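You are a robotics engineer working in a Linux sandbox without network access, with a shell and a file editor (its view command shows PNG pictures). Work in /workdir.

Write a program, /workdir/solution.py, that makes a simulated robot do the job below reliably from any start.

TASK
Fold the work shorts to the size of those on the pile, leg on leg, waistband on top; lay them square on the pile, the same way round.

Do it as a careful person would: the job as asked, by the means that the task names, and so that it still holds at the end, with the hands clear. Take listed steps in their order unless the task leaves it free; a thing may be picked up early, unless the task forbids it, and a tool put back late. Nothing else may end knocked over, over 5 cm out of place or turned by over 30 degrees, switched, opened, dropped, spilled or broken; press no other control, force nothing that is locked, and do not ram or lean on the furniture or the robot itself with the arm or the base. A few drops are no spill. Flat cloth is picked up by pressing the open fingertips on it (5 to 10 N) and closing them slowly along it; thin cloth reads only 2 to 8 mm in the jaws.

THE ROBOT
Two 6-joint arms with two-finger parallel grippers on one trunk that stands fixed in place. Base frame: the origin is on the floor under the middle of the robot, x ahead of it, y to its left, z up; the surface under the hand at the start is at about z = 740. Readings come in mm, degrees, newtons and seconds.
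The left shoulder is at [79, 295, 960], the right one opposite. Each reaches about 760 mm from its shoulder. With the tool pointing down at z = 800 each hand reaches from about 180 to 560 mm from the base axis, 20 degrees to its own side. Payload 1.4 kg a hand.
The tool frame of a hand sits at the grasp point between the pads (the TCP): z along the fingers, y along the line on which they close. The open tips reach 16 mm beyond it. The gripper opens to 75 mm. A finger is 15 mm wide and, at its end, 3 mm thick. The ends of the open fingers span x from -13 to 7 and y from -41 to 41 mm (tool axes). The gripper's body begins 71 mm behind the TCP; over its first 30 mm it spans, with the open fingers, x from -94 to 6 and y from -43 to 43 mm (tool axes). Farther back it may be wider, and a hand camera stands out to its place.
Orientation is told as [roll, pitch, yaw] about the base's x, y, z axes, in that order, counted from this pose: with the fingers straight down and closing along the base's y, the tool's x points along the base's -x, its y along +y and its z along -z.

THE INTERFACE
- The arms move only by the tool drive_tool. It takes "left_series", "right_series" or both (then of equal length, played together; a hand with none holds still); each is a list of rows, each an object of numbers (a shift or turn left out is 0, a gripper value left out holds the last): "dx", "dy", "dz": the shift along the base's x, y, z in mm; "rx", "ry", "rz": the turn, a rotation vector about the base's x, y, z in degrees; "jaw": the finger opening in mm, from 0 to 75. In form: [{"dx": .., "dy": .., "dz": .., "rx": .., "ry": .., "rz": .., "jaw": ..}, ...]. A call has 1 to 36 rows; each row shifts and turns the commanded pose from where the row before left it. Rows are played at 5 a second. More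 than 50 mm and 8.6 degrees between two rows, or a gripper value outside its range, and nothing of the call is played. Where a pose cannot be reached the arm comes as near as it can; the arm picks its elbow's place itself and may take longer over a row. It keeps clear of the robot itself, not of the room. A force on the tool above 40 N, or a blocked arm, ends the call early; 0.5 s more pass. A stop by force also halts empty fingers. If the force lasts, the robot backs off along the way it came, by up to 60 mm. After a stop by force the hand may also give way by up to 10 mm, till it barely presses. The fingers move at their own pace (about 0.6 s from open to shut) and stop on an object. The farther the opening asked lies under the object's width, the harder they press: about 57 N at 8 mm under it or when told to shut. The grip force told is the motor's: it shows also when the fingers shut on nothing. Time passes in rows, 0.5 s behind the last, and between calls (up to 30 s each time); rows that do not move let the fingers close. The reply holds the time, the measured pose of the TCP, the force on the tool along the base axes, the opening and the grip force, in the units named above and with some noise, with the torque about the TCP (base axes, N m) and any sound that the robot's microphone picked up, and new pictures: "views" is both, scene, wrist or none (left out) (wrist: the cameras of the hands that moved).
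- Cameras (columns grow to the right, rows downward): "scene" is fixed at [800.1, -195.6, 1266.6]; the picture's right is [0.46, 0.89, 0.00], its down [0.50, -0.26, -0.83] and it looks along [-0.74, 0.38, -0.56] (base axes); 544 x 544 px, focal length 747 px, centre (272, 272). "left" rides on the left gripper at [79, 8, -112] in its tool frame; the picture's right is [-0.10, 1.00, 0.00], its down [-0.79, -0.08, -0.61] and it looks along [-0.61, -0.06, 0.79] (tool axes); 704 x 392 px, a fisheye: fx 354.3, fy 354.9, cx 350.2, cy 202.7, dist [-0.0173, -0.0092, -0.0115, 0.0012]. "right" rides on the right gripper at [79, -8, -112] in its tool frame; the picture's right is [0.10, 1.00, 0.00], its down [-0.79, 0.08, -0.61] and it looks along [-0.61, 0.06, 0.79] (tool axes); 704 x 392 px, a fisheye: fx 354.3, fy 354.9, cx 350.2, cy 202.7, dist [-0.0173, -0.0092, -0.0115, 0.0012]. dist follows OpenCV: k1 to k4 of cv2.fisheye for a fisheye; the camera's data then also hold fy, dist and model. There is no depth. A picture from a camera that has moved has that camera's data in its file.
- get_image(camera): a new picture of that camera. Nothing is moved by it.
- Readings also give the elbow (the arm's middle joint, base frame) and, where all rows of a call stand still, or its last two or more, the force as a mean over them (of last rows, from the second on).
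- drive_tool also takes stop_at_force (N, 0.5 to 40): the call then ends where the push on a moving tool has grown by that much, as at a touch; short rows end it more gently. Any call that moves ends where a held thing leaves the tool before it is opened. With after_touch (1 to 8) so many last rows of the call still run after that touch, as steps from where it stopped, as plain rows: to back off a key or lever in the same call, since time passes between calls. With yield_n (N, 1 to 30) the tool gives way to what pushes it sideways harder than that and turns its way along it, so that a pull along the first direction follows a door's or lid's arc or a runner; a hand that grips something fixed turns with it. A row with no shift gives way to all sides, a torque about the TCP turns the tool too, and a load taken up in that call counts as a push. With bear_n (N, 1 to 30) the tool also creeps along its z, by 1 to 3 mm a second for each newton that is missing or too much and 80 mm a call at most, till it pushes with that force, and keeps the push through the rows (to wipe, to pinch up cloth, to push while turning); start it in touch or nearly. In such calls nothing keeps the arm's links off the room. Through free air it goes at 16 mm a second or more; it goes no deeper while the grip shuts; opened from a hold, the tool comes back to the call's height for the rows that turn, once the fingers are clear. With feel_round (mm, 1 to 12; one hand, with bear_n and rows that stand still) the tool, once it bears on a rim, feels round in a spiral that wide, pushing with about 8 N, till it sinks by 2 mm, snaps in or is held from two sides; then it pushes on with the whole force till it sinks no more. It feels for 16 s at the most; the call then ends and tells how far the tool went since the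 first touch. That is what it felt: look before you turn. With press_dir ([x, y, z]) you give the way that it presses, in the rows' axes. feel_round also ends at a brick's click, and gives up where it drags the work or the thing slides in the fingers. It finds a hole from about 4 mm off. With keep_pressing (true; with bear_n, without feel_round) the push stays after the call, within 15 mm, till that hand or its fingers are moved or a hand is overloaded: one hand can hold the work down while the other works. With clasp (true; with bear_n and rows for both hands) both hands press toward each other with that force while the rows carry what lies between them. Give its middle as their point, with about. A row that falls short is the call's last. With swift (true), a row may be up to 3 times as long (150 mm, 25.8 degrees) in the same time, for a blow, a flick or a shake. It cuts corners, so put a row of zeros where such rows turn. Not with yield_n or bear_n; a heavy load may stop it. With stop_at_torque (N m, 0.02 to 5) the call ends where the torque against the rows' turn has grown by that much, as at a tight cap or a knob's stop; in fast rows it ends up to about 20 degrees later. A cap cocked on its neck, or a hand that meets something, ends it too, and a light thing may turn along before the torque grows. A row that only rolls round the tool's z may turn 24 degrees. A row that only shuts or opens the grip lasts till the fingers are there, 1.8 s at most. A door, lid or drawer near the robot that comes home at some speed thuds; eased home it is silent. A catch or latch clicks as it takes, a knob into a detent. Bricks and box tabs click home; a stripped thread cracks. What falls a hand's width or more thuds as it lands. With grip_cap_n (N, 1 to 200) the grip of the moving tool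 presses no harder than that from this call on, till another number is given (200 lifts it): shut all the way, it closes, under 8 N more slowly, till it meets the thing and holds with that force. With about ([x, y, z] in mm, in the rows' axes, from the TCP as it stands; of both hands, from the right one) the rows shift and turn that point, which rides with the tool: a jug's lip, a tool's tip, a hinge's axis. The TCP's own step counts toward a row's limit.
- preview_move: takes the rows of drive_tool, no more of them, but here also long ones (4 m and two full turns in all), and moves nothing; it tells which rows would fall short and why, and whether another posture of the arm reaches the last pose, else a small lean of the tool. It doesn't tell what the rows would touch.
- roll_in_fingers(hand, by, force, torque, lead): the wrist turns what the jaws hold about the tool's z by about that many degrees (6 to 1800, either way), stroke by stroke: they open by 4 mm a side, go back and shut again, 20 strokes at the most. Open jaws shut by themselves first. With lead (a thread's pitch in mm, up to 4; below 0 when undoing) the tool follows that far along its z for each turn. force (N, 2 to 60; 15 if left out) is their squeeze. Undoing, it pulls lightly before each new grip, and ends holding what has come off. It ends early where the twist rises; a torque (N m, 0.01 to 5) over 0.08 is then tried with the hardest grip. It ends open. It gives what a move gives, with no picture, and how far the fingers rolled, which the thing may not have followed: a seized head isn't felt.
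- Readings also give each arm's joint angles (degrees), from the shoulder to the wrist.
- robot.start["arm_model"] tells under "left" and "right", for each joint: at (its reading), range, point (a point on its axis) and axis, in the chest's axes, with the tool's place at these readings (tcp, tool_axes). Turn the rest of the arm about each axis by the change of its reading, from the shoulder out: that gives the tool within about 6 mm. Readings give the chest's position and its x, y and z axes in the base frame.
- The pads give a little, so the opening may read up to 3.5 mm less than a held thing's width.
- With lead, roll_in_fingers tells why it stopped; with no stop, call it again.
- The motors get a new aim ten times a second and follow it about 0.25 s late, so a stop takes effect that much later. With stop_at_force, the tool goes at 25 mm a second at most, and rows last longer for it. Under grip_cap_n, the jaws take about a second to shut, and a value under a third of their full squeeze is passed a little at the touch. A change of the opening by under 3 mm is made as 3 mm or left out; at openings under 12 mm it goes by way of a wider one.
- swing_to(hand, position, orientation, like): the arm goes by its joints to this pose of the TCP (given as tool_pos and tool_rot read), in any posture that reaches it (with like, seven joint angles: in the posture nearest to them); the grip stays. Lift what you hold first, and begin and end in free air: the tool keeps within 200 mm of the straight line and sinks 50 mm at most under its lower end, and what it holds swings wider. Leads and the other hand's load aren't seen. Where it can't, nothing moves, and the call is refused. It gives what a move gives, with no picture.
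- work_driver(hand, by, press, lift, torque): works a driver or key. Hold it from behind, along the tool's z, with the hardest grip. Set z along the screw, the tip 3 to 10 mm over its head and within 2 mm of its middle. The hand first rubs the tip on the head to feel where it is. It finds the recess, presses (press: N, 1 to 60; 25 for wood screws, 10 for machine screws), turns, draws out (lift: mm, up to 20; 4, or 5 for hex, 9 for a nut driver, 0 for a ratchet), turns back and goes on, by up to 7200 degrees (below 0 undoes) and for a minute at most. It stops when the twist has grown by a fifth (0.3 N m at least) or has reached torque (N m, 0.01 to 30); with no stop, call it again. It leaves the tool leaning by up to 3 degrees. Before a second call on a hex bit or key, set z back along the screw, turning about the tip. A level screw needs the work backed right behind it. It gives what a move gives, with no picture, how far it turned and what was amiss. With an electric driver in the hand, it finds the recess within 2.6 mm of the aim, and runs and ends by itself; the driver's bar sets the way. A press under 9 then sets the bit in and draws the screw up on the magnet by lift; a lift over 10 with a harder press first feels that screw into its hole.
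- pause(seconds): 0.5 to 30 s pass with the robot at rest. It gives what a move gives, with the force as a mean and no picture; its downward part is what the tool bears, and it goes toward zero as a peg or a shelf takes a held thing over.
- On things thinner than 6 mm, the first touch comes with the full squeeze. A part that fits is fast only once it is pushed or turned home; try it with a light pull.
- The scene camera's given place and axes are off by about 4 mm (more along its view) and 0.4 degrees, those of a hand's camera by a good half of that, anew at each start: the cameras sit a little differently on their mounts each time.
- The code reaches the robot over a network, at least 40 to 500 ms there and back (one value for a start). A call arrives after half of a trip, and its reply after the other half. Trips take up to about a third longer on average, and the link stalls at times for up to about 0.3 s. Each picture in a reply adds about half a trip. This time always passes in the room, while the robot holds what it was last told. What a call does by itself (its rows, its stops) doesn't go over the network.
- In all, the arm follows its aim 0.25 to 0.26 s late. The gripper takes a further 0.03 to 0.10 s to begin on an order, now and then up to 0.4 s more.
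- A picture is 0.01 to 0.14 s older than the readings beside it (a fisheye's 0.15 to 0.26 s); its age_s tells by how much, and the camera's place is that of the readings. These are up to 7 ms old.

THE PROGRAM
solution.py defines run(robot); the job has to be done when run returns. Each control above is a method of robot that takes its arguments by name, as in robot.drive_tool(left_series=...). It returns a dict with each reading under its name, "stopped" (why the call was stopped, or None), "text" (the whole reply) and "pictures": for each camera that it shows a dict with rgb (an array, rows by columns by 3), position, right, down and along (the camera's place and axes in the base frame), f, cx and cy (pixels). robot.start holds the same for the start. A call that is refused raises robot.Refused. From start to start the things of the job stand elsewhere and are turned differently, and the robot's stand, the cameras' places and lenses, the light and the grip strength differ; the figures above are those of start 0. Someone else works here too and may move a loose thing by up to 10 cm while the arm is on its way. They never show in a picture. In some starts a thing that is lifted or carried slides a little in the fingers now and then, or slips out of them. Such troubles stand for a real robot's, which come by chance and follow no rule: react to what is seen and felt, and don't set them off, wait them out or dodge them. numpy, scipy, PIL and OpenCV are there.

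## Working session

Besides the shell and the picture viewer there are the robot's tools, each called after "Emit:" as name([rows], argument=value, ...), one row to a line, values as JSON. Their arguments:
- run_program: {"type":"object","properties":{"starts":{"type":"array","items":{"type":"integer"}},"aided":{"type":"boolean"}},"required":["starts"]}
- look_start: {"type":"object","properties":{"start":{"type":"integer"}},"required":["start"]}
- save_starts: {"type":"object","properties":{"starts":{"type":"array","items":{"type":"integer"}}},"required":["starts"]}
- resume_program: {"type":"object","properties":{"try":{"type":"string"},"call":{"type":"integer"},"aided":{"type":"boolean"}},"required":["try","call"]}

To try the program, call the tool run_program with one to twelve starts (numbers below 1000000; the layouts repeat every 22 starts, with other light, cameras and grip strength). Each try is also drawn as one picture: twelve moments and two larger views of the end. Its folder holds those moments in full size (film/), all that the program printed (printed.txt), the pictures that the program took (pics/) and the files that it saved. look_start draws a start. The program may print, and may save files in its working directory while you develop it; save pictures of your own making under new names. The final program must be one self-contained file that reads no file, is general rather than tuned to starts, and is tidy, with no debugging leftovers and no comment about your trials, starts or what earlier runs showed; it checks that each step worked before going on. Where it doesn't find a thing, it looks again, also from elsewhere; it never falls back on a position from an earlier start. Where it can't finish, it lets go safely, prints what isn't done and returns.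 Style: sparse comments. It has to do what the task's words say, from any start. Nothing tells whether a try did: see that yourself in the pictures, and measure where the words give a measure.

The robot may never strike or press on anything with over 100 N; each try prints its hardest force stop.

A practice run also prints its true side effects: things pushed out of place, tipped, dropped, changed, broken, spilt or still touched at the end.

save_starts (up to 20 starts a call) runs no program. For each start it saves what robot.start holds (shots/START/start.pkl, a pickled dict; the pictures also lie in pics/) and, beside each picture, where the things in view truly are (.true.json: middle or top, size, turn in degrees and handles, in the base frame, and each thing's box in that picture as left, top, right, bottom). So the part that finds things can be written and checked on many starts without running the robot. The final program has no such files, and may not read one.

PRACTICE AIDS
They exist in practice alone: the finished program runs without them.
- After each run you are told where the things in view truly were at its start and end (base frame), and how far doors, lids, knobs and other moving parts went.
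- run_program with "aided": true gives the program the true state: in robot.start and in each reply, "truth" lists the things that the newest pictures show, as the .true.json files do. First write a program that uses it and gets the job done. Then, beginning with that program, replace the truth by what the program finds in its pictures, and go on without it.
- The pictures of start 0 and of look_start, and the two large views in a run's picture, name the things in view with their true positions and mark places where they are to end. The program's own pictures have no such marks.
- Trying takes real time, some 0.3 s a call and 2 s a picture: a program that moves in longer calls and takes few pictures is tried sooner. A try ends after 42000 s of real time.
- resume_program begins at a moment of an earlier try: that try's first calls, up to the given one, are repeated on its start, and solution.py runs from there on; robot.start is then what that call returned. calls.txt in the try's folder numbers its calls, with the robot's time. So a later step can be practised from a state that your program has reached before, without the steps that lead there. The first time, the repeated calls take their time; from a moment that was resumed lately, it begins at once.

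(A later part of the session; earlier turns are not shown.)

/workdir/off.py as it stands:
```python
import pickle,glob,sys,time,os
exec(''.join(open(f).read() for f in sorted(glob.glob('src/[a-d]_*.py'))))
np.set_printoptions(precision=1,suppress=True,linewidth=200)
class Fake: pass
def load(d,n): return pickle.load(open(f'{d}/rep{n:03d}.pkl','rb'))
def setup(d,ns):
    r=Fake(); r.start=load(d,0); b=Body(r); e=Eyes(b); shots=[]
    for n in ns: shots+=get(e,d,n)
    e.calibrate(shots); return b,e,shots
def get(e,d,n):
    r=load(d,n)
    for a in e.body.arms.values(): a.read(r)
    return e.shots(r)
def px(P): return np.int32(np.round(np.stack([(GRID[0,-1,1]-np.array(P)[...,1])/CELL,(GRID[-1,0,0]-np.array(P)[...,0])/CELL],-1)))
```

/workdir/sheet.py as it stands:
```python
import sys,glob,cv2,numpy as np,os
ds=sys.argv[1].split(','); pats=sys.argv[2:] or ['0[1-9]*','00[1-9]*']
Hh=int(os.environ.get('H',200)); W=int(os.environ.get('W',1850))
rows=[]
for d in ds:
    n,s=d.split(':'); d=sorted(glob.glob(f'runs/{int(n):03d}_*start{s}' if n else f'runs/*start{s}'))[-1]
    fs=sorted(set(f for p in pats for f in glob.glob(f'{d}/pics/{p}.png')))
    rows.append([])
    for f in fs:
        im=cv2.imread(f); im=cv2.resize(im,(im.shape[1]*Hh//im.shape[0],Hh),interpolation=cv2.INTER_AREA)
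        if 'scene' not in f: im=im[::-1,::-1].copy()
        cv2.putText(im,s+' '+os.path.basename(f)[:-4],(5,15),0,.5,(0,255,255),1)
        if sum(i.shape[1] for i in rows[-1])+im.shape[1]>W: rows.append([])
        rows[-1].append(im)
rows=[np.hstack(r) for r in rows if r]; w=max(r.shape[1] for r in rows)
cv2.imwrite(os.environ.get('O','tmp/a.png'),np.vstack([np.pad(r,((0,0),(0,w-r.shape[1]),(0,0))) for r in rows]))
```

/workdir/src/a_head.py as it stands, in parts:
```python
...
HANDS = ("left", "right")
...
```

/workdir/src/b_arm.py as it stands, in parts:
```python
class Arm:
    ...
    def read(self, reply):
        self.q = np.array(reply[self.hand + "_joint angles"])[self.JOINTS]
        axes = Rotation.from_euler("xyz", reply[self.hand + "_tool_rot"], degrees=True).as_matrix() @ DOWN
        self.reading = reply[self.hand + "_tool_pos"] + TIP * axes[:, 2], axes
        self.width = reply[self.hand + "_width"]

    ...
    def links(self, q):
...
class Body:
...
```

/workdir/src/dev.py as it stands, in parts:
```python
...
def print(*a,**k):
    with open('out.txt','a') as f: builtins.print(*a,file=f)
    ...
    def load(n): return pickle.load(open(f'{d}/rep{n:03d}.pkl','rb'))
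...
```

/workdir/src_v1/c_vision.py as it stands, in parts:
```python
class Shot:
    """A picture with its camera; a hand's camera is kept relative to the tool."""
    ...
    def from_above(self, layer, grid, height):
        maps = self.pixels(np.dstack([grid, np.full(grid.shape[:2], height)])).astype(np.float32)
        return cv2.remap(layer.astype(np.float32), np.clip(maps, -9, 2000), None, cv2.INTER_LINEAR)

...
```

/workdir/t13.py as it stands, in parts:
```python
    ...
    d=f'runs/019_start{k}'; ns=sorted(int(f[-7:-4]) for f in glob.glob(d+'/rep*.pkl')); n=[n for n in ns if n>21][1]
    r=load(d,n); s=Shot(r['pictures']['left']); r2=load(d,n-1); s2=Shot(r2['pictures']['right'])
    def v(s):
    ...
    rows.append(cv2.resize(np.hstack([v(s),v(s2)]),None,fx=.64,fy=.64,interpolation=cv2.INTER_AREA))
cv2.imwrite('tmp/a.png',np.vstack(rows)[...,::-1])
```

```bash
cd /workdir && python3 - <<'EOF'
import pickle,numpy as np,glob,re,collections
kinds=collections.Counter()
for f in sorted(glob.glob('runs/*/log.pkl')):
    try: L=pickle.load(open(f,'rb'))
    except Exception as e: continue
    for i,l in enumerate(L):
        if not isinstance(l,dict) or 'text' not in l: continue
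        for t in l['text'].split('\n'):
            if not re.match(r'(t:|left_|right_|chest|left joints|right joints)',t): kinds[re.sub(r'[-\d.]+','#',t)[:110]]+=1
            if 'leant' in t:
                h='right' if 'right' in t else 'left'
                print(f[5:-8],i+1,t,L[i-1][h+'_joint angles'],l[h+'_joint angles'],l[h+'_tool_pos'],l[h+'_width'])
for k,v in kinds.most_common(): print(v,k)
EOF
cat runs/019_start0/printed.txt; cat runs/019_start11/printed.txt
```

```text
005_start6 8 the right forearm leant on something, up to 4 N [57.8, 59.8, 0.0, 58.5, 44.0, 88.9, 56.9] [57.9, 59.8, 0.0, 58.5, 43.0, 88.9, 57.2] [316.1, 184.7, 794.8] 60.5
007_start0 15 the right forearm leant on something, up to 19 N [-40.1, 35.5, 0.0, 62.6, 85.9, 75.0, -41.8] [-39.9, 56.7, 0.0, 29.2, 88.0, 86.7, -18.0] [414.2, -601.2, 938.4] 75.1
009_start7 6 the right forearm leant on something, up to 5 N [56.0, 34.6, 0.0, 88.9, 25.3, 79.1, -12.0] [67.0, 59.0, 0.0, 77.3, -4.3, 61.9, -27.9] [240.8, 279.9, 777.8] 40.0
013_start5 39 the right forearm leant on something, up to 19 N [-70.8, 42.7, 0.0, 91.3, 40.5, 54.2, 5.8] [-75.4, 37.6, 0.0, 82.7, 61.1, 54.4, 0.1] [248.1, -637.1, 889.3] 35.2
013_start5 40 the right forearm leant on something, up to 16 N [-75.4, 37.6, 0.0, 82.7, 61.1, 54.4, 0.1] [-73.1, 38.0, 0.0, 78.9, 65.6, 55.4, 6.5] [263.0, -630.6, 904.4] 14.3
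019_start0 43 the right forearm leant on something, up to 35 N [-88.0, 0.7, 0.0, 120.6, 51.7, 57.1, 11.9] [-73.3, 8.6, 0.0, 100.0, 71.6, 61.9, 22.6] [226.5, -531.6, 987.3] 14.0
019_start0 44 the right forearm leant on something, up to 8 N [-73.3, 8.6, 0.0, 100.0, 71.6, 61.9, 22.6] [-29.6, 0.1, 0.0, 106.7, 78.1, 67.4, 63.9] [313.8, -328.6, 1000.6] 14.0
019_start11 58 the right forearm leant on something, up to 11 N [-65.2, 57.8, 0.0, 61.9, 48.2, 56.8, 19.9] [-66.3, 57.6, 0.0, 62.0, 52.3, 56.8, 17.0] [343.2, -692.4, 822.4] 34.8
59 stops so far: #
40 right hand out of reach, approached as far as the arm can: row # (row #: the arm would meet the other arm; sho
16 left hand out of reach, approached as far as the arm can: row # (row #: the arm would meet the other arm; shor
13 stops so far: #, the hardest at # N
8 the right forearm leant on something, up to # N
5 stopped in row # (right hand): the arm was blocked; the commanded pose is now the measured one
4 stopped in row # (left hand): the force on the tool passed its limit at # N (the readings are from after the s
4 stopped in row # (left hand): the held thing left the tool; the commanded pose is now the measured one
3 right hand out of reach, approached as far as the arm can: row # (row #: joint # at its end (# is at the shoul
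3 stopped in row # (right hand): the held thing left the tool; the commanded pose is now the measured one
2 stopped in row # (left hand): the arm was blocked (arm near the other arm); the commanded pose is now the meas
2 stopped in row # (left hand): the arm was blocked (hand on the other arm); the commanded pose is now the measu
2 left hand out of reach, approached as far as the arm can: row # (row #: the arm is stretched; short by # mm an
1 right hand out of reach, approached as far as the arm can: row # (row #: the arm would meet the robot's body; 
```

```bash
cd /workdir && cat > t14.py <<'EOF'
exec(open('off.py').read())
r=Fake(); r.start=load('runs/019_start0',0); b=Body(r)
rows=[]
for f in sorted(glob.glob('runs/*/log.pkl')):
    L=pickle.load(open(f,'rb'))
    for i,l in enumerate(L):
        if not isinstance(l,dict) or 'text' not in l: continue
        for h in HANDS:
            a=b.arms[h]; q=np.array(l[h+'_joint angles'])[a.JOINTS]; tip,tool,pts,ax=a.links(q)
            ex=pts[3]-pts[2]; ex/=np.linalg.norm(ex); ey=ax[3]; B=np.array([ex,ey,np.cross(ex,ey)])
            cam=B@(tip+tool@[84,0,-144]-pts[3]); w=l[h+'_width']
            rows.append((f[5:-8],i+1,h,q[3:],cam,B@(tip+tool@[-42,0,-178]-pts[3]),w,f'{h} forearm leant' in l['text'],pts[3]))
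print(b.arms['right'].points,b.arms['right'].tip)
for r in sorted(rows,key=lambda r:r[3][1]):
    if (r[2]=='right' and r[3][1]<68) or r[7] or (r[2]=='left' and abs(r[3][1]-90)>38): print(*r)
EOF
python3 t14.py | cut -c1-170 | awk 'NR<9 || /True/ || NR%3==0'; H=330 python3 sheet.py 19:11 '*scene'
```

```text
[[  60.2 -299.8  919.1]
 [  80.2 -299.8  960. ]
 [  80.2 -299.7 1224. ]
 [ 325.2 -299.6 1283.9]
 [ 364.8 -299.6 1210. ]
 [ 325.2 -299.7 1174.6]] [ 281.3 -299.7 1027.7]
019_start3 36 right [11.5 37.6 68.7] [-17.2 103.  -43.2] [ 67.7   4.5 -32.7] 5.4 False [ 515.9 -500.5 1117.8]
019_start14 35 right [22.4 39.3 64.7] [-25.2 102.9 -49.3] [ 60.4   4.4 -45.1] 8.0 False [ 483.3 -522.6 1146.2]
013_start14 35 right [13.  39.4 74. ] [-13.  107.6 -32.9] [ 67.    4.5 -34.3] 7.0 False [ 515.6 -496.5 1126.8]
013_start14 36 right [58.2 45.4 25.9] [-90.2  66.6 -94.6] [ 22.    3.6 -73.2] 7.0 False [ 444.3 -624.  1086. ]
019_start58 33 left [ -4.4  46.6 -64.2] [169.5  57.4 -84.4] [ 77.2  -1.6 -13.6] 34.7 False [302.4 306.2 972.3]
019_start58 32 left [ -3.1  47.1 -64.2] [167.1  58.4 -88.2] [ 76.9  -1.6 -15.4] 74.6 False [302.3 304.1 973.4]
019_start80 31 left [ -4.1  47.6 -58.1] [161.7  54.4 -96.2] [ 77.   -1.6 -14.2] 75.1 False [314.9 287.  988.1]
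005_start0 4 left [ 59.4  47.9 -23.7] [ -72.5   12.5 -165. ] [ 20.8  -2.3 -74.9] 37.3 False [502.  446.6 962.7]
019_start14 33 left [ -2.8  48.  -58.1] [159.1  55.2 -99.7] [ 76.7  -1.6 -15.9] 8.6 False [ 306.   287.4 1000.9]
019_start11 47 right [-5.5 48.1 85.9] [ 15.8 120.5 -11.5] [ 75.1   4.3 -11. ] 8.2 False [ 542.6 -451.6 1081.6]
019_start36 32 left [ -8.4  48.3 -59.4] [169.   56.8 -81.3] [77.9 -1.6 -8.3] 74.9 False [306.9 296.  971.7]
019_start0 30 left [  2.2  48.6 -62.3] [ 154.4   59.7 -106.1] [ 75.1  -1.5 -22.5] 75.1 False [300.6 311.2 988.9]
019_start80 30 left [ -2.1  48.6 -57.6] [ 156.7   55.8 -102.4] [ 76.5  -1.6 -16.9] 75.1 False [315.  286.9 990.4]
019_start25 30 left [  0.3  48.8 -65.8] [161.6  62.6 -94.6] [ 75.9  -1.4 -19.9] 75.2 False [306.2 301.6 992.1]
019_start80 33 left [-10.4  48.9 -59.3] [171.1  57.8 -75.5] [78.2 -1.5 -5.6] 8.9 False [313.5 287.  969.8]
019_start80 29 left [  5.4  49.  -58.5] [ 142.9   57.3 -120.5] [ 73.7  -1.5 -26.7] 75.1 False [ 315.8  288.7 1017. ]
019_start80 36 right [ 5.7 49.3 79.6] [ 12.1 120.3 -28.7] [ 71.6   4.2 -25.6] 8.4 False [ 538.7 -442.1 1112.8]
019_start11 40 left [  2.3  49.6 -60.8] [ 151.4   60.3 -108.6] [ 75.1  -1.4 -22.6] 74.6 False [ 300.9  288.1 1018.5]
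019_start2 32 left [ -9.7  49.8 -54.8] [165.1  55.2 -85.7] [78.1 -1.5 -6.7] 75.0 False [300.6 286.4 966.9]
019_start0 29 left [  7.9  49.9 -62.3] [ 141.9   62.  -120.4] [ 72.6  -1.4 -29.8] 75.1 False [ 297.4  311.5 1005.5]
019_start9 45 left [ -8.1  50.  -57.6] [165.2  58.2 -85.3] [77.9 -1.5 -8.8] 7.6 False [ 295.6  283.4 1002.4]
019_start0 28 left [ 15.8  50.4 -62.6] [ 124.    63.2 -138.1] [ 67.8  -1.4 -39.5] 75.1 False [ 296.8  312.3 1034.8]
019_start3 34 left [ -4.7  50.6 -57.9] [159.5  59.5 -94.3] [ 77.3  -1.4 -13.4] 6.8 False [ 305.7  280.5 1000.5]
019_start9 42 left [-11.9  50.7 -56.6] [168.9  58.5 -76. ] [78.3 -1.4 -3.6] 74.9 False [291.9 281.6 989.1]
019_start3 29 left [  0.2  51.1 -58.5] [ 151.1   60.9 -106.5] [ 75.9  -1.4 -19.9] 74.6 False [ 299.6  284.  1013.1]
019_start2 40 right [31.  52.2  5.6] [ -21.    33.3 -158.4] [ 53.5   2.8 -55.7] 8.8 False [ 131.7 -641.  1026.3]
019_start2 43 right [56.6 52.2 -1. ] [ -84.9   21.7 -142.5] [ 24.2   2.6 -73.5] 35.0 False [  96.7 -651.4 1130.1]
013_start2 37 right [31.8 52.6  5.7] [ -23.2   33.3 -158.2] [ 52.7   2.7 -56.5] 7.5 False [ 132.9 -646.5 1023.9]
019_start2 38 right [27.4 53.9  7.5] [ -11.9   36.  -158.1] [ 57.    2.7 -52.3] 8.8 False [ 171.8 -609.2 1063.6]
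012_start8 36 right [12.9 54.3 22.1] [  15.6   61.4 -140.5] [ 68.1   3.1 -36.1] 39.8 False [ 155.5 -545.1 1012.4]
013_start5 39 right [61.1 54.4  0.1] [ -96.    22.4 -134.8] [ 18.4   2.5 -75.3] 35.2 True [ 167.  -708.9 1097.3]
019_start6 36 right [39.3 54.5 18.5] [ -47.9   55.3 -138.1] [ 44.9   3.  -62.7] 0.0 False [ 263.3 -527.5 1126.9]
013_start5 40 right [65.6 55.4  6.5] [-106.9   33.6 -119.1] [ 12.4   2.6 -76.4] 14.3 True [ 184.9 -709.4 1110.7]
013_start14 37 right [52.3 55.7  9.6] [ -77.3   39.2 -136.7] [ 29.7   2.7 -71.5] 7.0 False [ 366.8 -671.3 1018. ]
013_start5 35 right [56.5 55.9 50.3] [-59.8 103.  -75.1] [ 24.8   3.6 -72.6] 4.6 False [ 402.  -550.6 1240.2]
019_start14 37 right [51.5 55.9 11.2] [ -75.5   42.  -135.9] [ 30.7   2.7 -71. ] 7.9 False [ 357.1 -670.  1028.7]
013_start15 38 right [26.6 56.2 15.1] [ -13.5   49.  -150.6] [ 57.7   2.8 -51.4] 35.2 False [  87.5 -629.1 1020.7]
019_start11 49 right [50.9 56.5 22.9] [ -72.9   62.6 -121.3] [ 31.4   3.  -70.5] 7.7 False [ 451.4 -610.6 1018.6]
019_start11 57 right [48.2 56.8 19.9] [ -67.5   57.4 -129.1] [ 34.7   2.9 -69. ] 34.8 False [ 264.3 -740.8 1031.4]
019_start11 58 right [52.3 56.8 17. ] [ -77.1   52.2 -127.8] [ 29.7   2.8 -71.4] 34.8 True [ 255.6 -744.3 1032.6]
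013_start8 40 right [54.6 56.9  9.3] [ -82.4   38.2 -134.7] [ 26.8   2.6 -72.6] 35.5 False [ 138.5 -655.  1133.6]
012_start2 36 right [20.6 57.2 13.6] [   4.    46.  -153.4] [ 62.8   2.7 -45.2] 39.8 False [ 139.6 -542.2 1026.8]
019_start102 45 right [27.7 57.4 23.8] [ -18.7   64.1 -139.6] [ 56.7   3.  -52.4] 35.1 False [ 217.8 -675.9 1041.2]
019_start0 41 right [20.7 57.5 20.5] [   0.    58.3 -145.3] [ 62.7   2.9 -45.2] 34.9 False [ 102.8 -562.  1036.7]
019_start11 55 right [38.2 57.6 26. ] [ -43.5   67.8 -130.9] [ 46.2   3.  -61.8] 7.7 False [ 289.7 -693.5 1024.9]
019_start36 44 right [49.  58.1 21.8] [ -68.3   60.5 -126.7] [ 33.8   2.9 -69.5] 34.6 False [ 185.3 -668.6 1129.5]
019_start36 40 right [25.8 58.2 27.7] [ -14.1   70.7 -135.2] [ 58.4   3.  -50.4] 6.5 False [ 217.8 -658.2 1026.8]
019_start36 43 right [26.1 58.2 27.2] [ -14.8   69.9 -135.9] [ 58.1   3.  -50.7] 34.6 False [ 217.9 -658.4 1027.2]
019_start80 47 right [46.7 58.3 21.9] [ -63.1   60.7 -129.4] [ 36.6   2.9 -68.1] 34.8 False [ 181.6 -653.7 1130.4]
019_start80 45 right [23.6 58.7 28. ] [  -8.5   71.2 -135.6] [ 60.3   3.  -48.2] 8.6 False [ 213.6 -647.  1024.3]
009_start5 7 right [ -0.2  58.9 -31. ] [ 111.2  -36.7 -139.6] [ 75.6   1.3 -19.9] 60.1 False [240.5 127.5 966.6]
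009_start5 8 right [ -0.7  59.  -30.9] [ 112.2  -36.6 -138.7] [ 75.8   1.3 -19.3] 60.1 False [240.3 127.1 958.1]
019_start14 40 right [25.5 59.1 27.3] [ -12.5   70.  -136.6] [ 58.7   3.  -50.2] 7.9 False [ 215.8 -647.  1026.3]
019_start9 49 right [44.3 59.1 25.5] [ -56.4   66.9 -127.8] [ 39.4   2.9 -66.4] 8.0 False [ 478.  -564.6 1072.5]
019_start14 38 right [18.2 59.2 32.3] [   3.8   78.3 -129.8] [ 64.6   3.1 -42.2] 8.0 False [ 176.4 -627.2 1015.9]
019_start58 42 right [26.1 59.2 26.3] [ -13.7   68.3 -137.9] [ 58.2   2.9 -50.8] 35.0 False [ 216.7 -660.9 1025.8]
019_start3 44 right [38.7 59.3 26.5] [ -43.4   68.6 -131.4] [ 45.7   2.9 -62.3] 35.4 False [ 187.7 -619.5 1131.1]
019_start58 39 right [26.  59.4 26.4] [ -13.3   68.4 -138. ] [ 58.3   2.9 -50.7] 33.0 False [ 217.3 -660.5 1026.4]
019_start25 41 right [18.5 59.5 30.3] [   3.8   75.  -133. ] [ 64.4   3.  -42.6] 8.0 False [ 216.5 -643.9 1024.4]
019_start11 50 right [24.2 59.6 38.3] [  -9.    87.7 -120.3] [ 59.9   3.2 -48.6] 7.7 False [ 335.6 -604.2 1011.6]
019_start11 51 right [23.8 59.9 38.6] [  -7.8   88.2 -120.1] [ 60.2   3.2 -48.2] 7.7 False [ 335.2 -603.7 1012.3]
019_start3 41 right [16.9 60.  31.5] [   7.8   77.  -131.4] [ 65.6   3.  -40.8] 5.2 False [ 219.7 -620.6 1026. ]
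019_start102 37 right [24.7 60.1 24.4] [  -9.1   64.9 -141.5] [ 59.5   2.8 -49.4] 0.0 False [ 380.  -550.3 1071.3]
009_start5 10 right [ -0.2  60.3 -30.3] [ 109.5  -37.1 -140. ] [ 75.6   1.3 -19.9] 2.0 False [236.6 120.5 963.1]
019_start9 54 right [14.1 60.7 41.8] [  13.5   93.1 -115. ] [ 67.5   3.2 -37.3] 7.6 False [ 273.9 -613.9 1022.4]
009_start7 9 right [ -5.8  61.5 -27.5] [ 118.8  -33.7 -131.2] [ 77.2   1.2 -12.5] 0.0 False [236.8 123.1 948.1]
013_start3 35 right [-4.3 61.6 81. ] [ 43.6 129.3 -27.5] [ 75.8   3.7 -12.9] 6.0 False [ 560.2 -385.9 1095.1]
019_start9 60 right [80.7 61.6 53.9] [-79.7 109.1 -52.5] [ -7.1   3.4 -76.7] 13.7 False [ 375.  -574.1 1204. ]
009_start7 6 right [ -4.3  61.9 -27.9] [ 115.6  -34.8 -133.8] [ 76.9   1.2 -14.5] 40.0 True [239.3 122.7 960.3]
019_start0 43 right [71.6 61.9 22.6] [-110.9   61.4  -93.9] [  4.5   2.7 -77.3] 14.0 True [ 149.7 -597.4 1199.7]
019_start102 39 right [ 8.  61.9 42.5] [  27.3   94.3 -112.4] [ 71.1   3.2 -29.9] 0.0 False [ 276.5 -560.  1024.1]
019_start9 50 right [10.  61.9 48.1] [  23.2  102.  -103.5] [ 70.    3.3 -32.2] 7.6 False [ 306.  -578.3 1012.2]
019_start2 37 right [37.6 62.3 29.3] [ -37.9   73.2 -131.2] [ 47.    2.8 -61.4] 9.0 False [ 271.2 -560.  1158.2]
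019_start9 53 right [ 9.3 62.4 48.8] [  25.3  103.  -102.3] [ 70.5   3.3 -31.3] 7.6 False [ 305.4 -577.6 1011.8]
012_start15 36 right [16.3 62.7 23.2] [  14.6   62.3 -144.3] [ 66.2   2.6 -40.3] 40.0 False [ 105.8 -531.4 1020.4]
013_start3 40 right [73.6 63.4 48.8] [-81.2 103.2 -68.9] [  2.3   3.2 -77.1] 14.0 False [ 329.  -663.9 1220.5]
019_start3 26 right [81.  63.6 56.9] [-74.6 113.  -54.6] [ -7.4   3.4 -76.8] 14.4 False [ 386.4 -529.6 1218.6]
019_start102 47 right [77.6 63.9 48.8] [-85.8 103.3 -64. ] [ -3.1   3.2 -77.1] 14.1 False [ 333.4 -634.4 1235.9]
012_start2 34 right [37.  64.  41.3] [ -29.3   92.7 -116.1] [ 47.8   3.  -60.7] 3.8 False [ 277.  -529.5 1129.5]
012_start5 34 right [41.4 64.2 37.7] [ -40.5   87.1 -118.9] [ 43.    2.9 -64.3] 3.3 False [ 325.8 -555.9 1137. ]
012_start14 36 right [12.8 64.8 37.3] [  22.2   86.4 -124.8] [ 68.5   2.9 -35.9] 40.0 False [ 223.3 -545.9 1025.7]
019_start25 36 right [26.8 65.1 68.6] [ 14.2 124.1 -73.5] [ 58.2   3.4 -50.6] 8.0 False [ 486.7 -449.7 1220.7]
019_start25 45 right [78.3 65.6 51.2] [-82.5 106.6 -64.7] [ -3.9   3.1 -77.2] 14.0 False [ 347.3 -642.8 1222.8]
017_start14 11 right [81.3 65.9 60.5] [-68.3 117.3 -57.7] [ -7.7   3.3 -76.8] 14.1 False [ 393.  -507.5 1212.2]
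015_start14 8 right [81.7 66.  60.6] [-68.5 117.4 -57.4] [ -8.2   3.3 -76.8] 14.1 False [ 391.5 -506.6 1214.3]
019_start58 44 right [77.5 66.  51. ] [-82.  106.4 -66.7] [ -2.9   3.1 -77.2] 13.9 False [ 335.9 -637.4 1221.9]
011_start15 23 right [59.  66.5 48.2] [-60.4 102.7 -93.1] [ 21.7   3.  -74.2] 50.0 False [ 335.1  137.1 1052.5]
019_start25 27 right [79.7 66.6 51.8] [-83.1 107.5 -64.3] [ -5.8   3.1 -77.1] 14.4 False [ 341.4 -649.1 1222.4]
019_start14 26 right [79.6 66.7 51.8] [-83.  107.5 -64.6] [ -5.7   3.1 -77.1] 13.6 False [ 328.9 -648.3 1220.2]
018_start14 11 right [80.3 66.9 47.8] [-90.8 102.2 -65.8] [ -6.7   3.  -77.1] 13.9 False [ 343.3 -634.4 1216.4]
012_start14 33 right [42.8 67.  71.6] [  0.4 126.7 -73.8] [ 42.1   3.4 -64.7] 3.1 False [ 459.5 -523.6 1209.9]
019_start14 45 right [82.2 67.1 60.5] [-69.5 117.5 -59. ] [ -8.9   3.2 -76.8] 13.9 False [ 395.1 -508.  1211.6]
009_start5 11 right [  0.9  67.4 -20.1] [  91.7  -25.9 -148.2] [ 75.2   1.  -21.5] 2.0 False [225.6 122.9 979.8]
019_start0 44 right [78.1 67.4 63.9] [-58.3 120.8 -63.3] [ -3.3   3.2 -77.2] 14.0 True [ 297.1 -434.2 1210.6]
019_start2 36 right [65.4 67.4 48.2] [-70.1 102.7 -87.4] [ 13.3   3.  -76.2] 8.8 False [ 395.9 -517.5 1289.1]
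019_start11 38 right [72.1 67.6 58.8] [-61.2 115.8 -72.3] [  4.6   3.2 -77.2] 13.7 False [ 335.7 -662.4 1209.3]
007_start0 15 right [ 88.   86.7 -18. ] [-142.4  -37.3  -87.3] [-17.7  -0.4 -76.3] 75.1 True [ 429.2 -608.  1182.3]
005_start6 8 right [43.  88.9 57.2] [   2.5  108.2 -130.1] [ 42.1   1.7 -66. ] 60.5 True [ 321.6  117.4 1029.5]
```

```bash
cd /workdir && cat > t15.py <<'EOF'
exec(open('off.py').read())
ims=[]
for d in ('019_start0','019_start6','019_start11','013_start5','019_start2','019_start9'):
    b,e,shots=setup('runs/'+d,range(4))
    G=np.dstack(np.meshgrid(np.arange(1100,0,-3.),np.arange(800,-1000,-3.),indexing='ij'))
    acc=np.zeros(G.shape[:2]+(3,)); tot=np.zeros(G.shape[:2])
    for s in shots:
        ok=np.ones(s.hue.shape,np.uint8)
        if s.arm: ok[140:,130:600]=0
        rise=s.place[2]-740; far=((G-s.place[:2])**2).sum(2)+rise**2
        w=s.from_above(ok,G,740)*(rise**2/far)**8
        acc+=w[...,None]*s.from_above(s.rgb,G,740); tot+=w
    im=(acc/np.maximum(tot,1e-300)[...,None]).astype(np.uint8)[...,::-1].copy()
    for x in range(100,1100,100):
        for y in range(-900,800,100): cv2.circle(im,((800-y)//3,(1100-x)//3),1,(0,255,255) if y%500 and x%500 else (0,0,255),-1)
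    cv2.putText(im,d,(5,20),0,.6,(0,255,255),2); ims.append(im)
r=[load('runs/019_start0',n)['pictures']['right']['rgb'][...,::-1] for n in (1,2,3)]
cv2.imwrite('tmp/a.png',np.vstack([np.hstack(ims[:3]),np.hstack(ims[3:]),cv2.resize(np.hstack(r),(1800,334))]))
EOF
python3 t15.py
```

```text
(no output)
```

View /workdir/tmp/a.png

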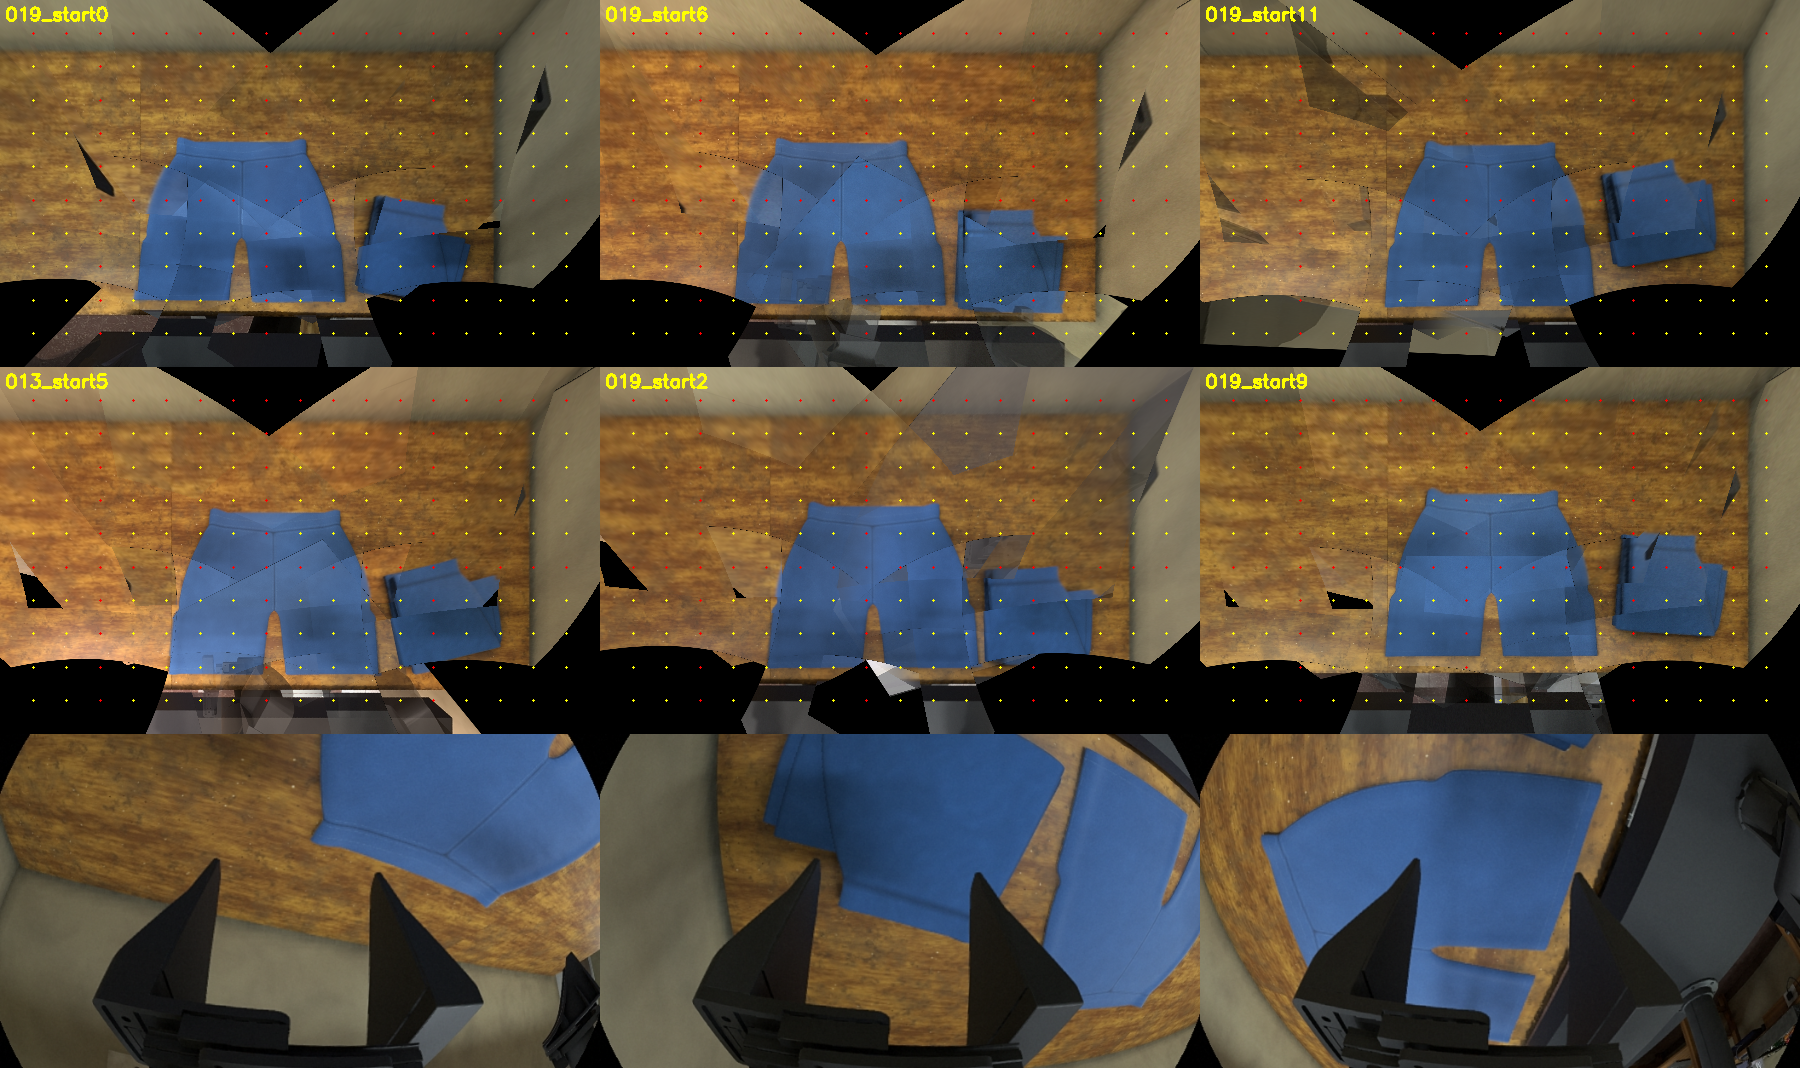

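```bash
cd /workdir && cp exp.py exp_019.py && cp -r src src_v2 && cat > t16.py <<'EOF'
exec(open('off.py').read())
import random
fs=sorted(glob.glob('runs/01[39]_*/rep*.pkl'))
out=[]
for d in sorted(glob.glob('runs/01[39]_*'))+sorted(glob.glob('runs/00[5-9]_*'))+sorted(glob.glob('shots/*')):
    f=d+('/rep000.pkl' if 'runs' in d else '/start.pkl')
    if not os.path.exists(f): continue
    r=pickle.load(open(f,'rb'))
    for h in HANDS:
        s=Shot(r['pictures'][h]); rgb=cv2.GaussianBlur(s.rgb.astype(np.float32),(0,0),.8)
        reg=np.vstack([rgb[270:330,180:225].reshape(-1,3),rgb[290:340,470:510].reshape(-1,3)]); hue=(reg[:,2]-reg[:,0])/(reg[:,2]+reg[:,0]+25)
        out.append([np.median(hue),*np.percentile(hue,[1,99]),*np.percentile(reg[:,0]-reg[:,2],[1,99]),np.median(s.hue[s.cloth]),np.percentile(s.hue[ndimage.binary_erosion(s.cloth,iterations=4)],1),np.median(s.hue[s.wood])])
out=np.array(out); np.set_printoptions(precision=2); print(len(out)); print(np.percentile(out,[0,5,50,95,100],axis=0))
EOF
python3 t16.py; cat shots/0/pics/000_right.true.json 2>/dev/null | head -c 1500; ls shots/0 shots/0/*; python3 - <<'EOF'
import pickle
L=pickle.load(open('/workdir/runs/019_start14/log.pkl','rb')); print(L[-1]['truth'])
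EOF
```

```text
116
[[ -0.13  -0.21  -0.05 -13.33   2.9    0.28   0.2   -0.45]
 [ -0.13  -0.2   -0.04  -8.99   4.87   0.29   0.22  -0.43]
 [ -0.04  -0.11   0.02  -2.97   8.73   0.33   0.27  -0.39]
 [  0.    -0.07   0.08   4.79  15.58   0.37   0.32  -0.36]
 [  0.04  -0.04   0.11   5.3   17.4    0.4    0.33  -0.34]]
{"time_s": 0.0, "things": [{"name": "work shorts", "centre": [428.0, 80.0, 743.0], "corners": [[190.0, 397.0, 747.0], [190.0, -237.0, 746.0], [670.0, -118.0, 747.0], [669.0, 275.0, 751.0]], "top_z": 758.0, "own_corners": [[190.0, 397.0, 747.0], [190.0, -237.0, 746.0], [670.0, -118.0, 747.0], [669.0, 275.0, 751.0]], "lies_open": 1.0, "neck": [670.0, 80.0, 742.0], "box": [146, -24, 675, 286]}, {"name": "folded work shorts", "centre": [331.0, -448.0, 764.0], "size": [317.0, 278.0, 16.0], "yaw": -99.0, "tilt": 0, "foot_top_z": [756.0, 772.0], "box": [-28, -69, 191, 212]}, {"name": "folded work shorts", "centre": [338.0, -442.0, 748.0], "size": [317.0, 278.0, 16.0], "yaw": -102.0, "tilt": 0, "foot_top_z": [740.0, 756.0], "box": [-24, -67, 194, 211]}]}shots/0/start.pkl

shots/0:
pics
start.pkl

shots/0/pics:
000_left.json
000_left.png
000_left.true.json
000_right.json
000_right.png
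000_right.true.json
000_scene.json
000_scene.png
000_scene.true.json
[{'name': 'work shorts', 'centre': [396.0, -504.0, 780.0], 'corners': [[279.0, -382.0, 792.0], [277.0, -654.0, 773.0], [479.0, -664.0, 781.0], [543.0, -374.0, 783.0]], 'top_z': 804.0, 'own_corners': [[479.0, -664.0, 781.0], [460.0, -676.0, 774.0], [552.0, -568.0, 777.0], [549.0, -540.0, 776.0]], 'lies_open': 0.32, 'neck': [546.0, -376.0, 792.0]}, {'name': 'folded work shorts', 'centre': [426.0, -531.0, 764.0], 'size': [317.0, 278.0, 16.0], 'yaw': -88.0, 'tilt': 0, 'foot_top_z': [756.0, 772.0]}, {'name': 'folded work shorts', 'centre': [431.0, -525.0, 748.0], 'size': [317.0, 278.0, 16.0], 'yaw': -91.0, 'tilt': 0, 'foot_top_z': [740.0, 756.0]}]
```

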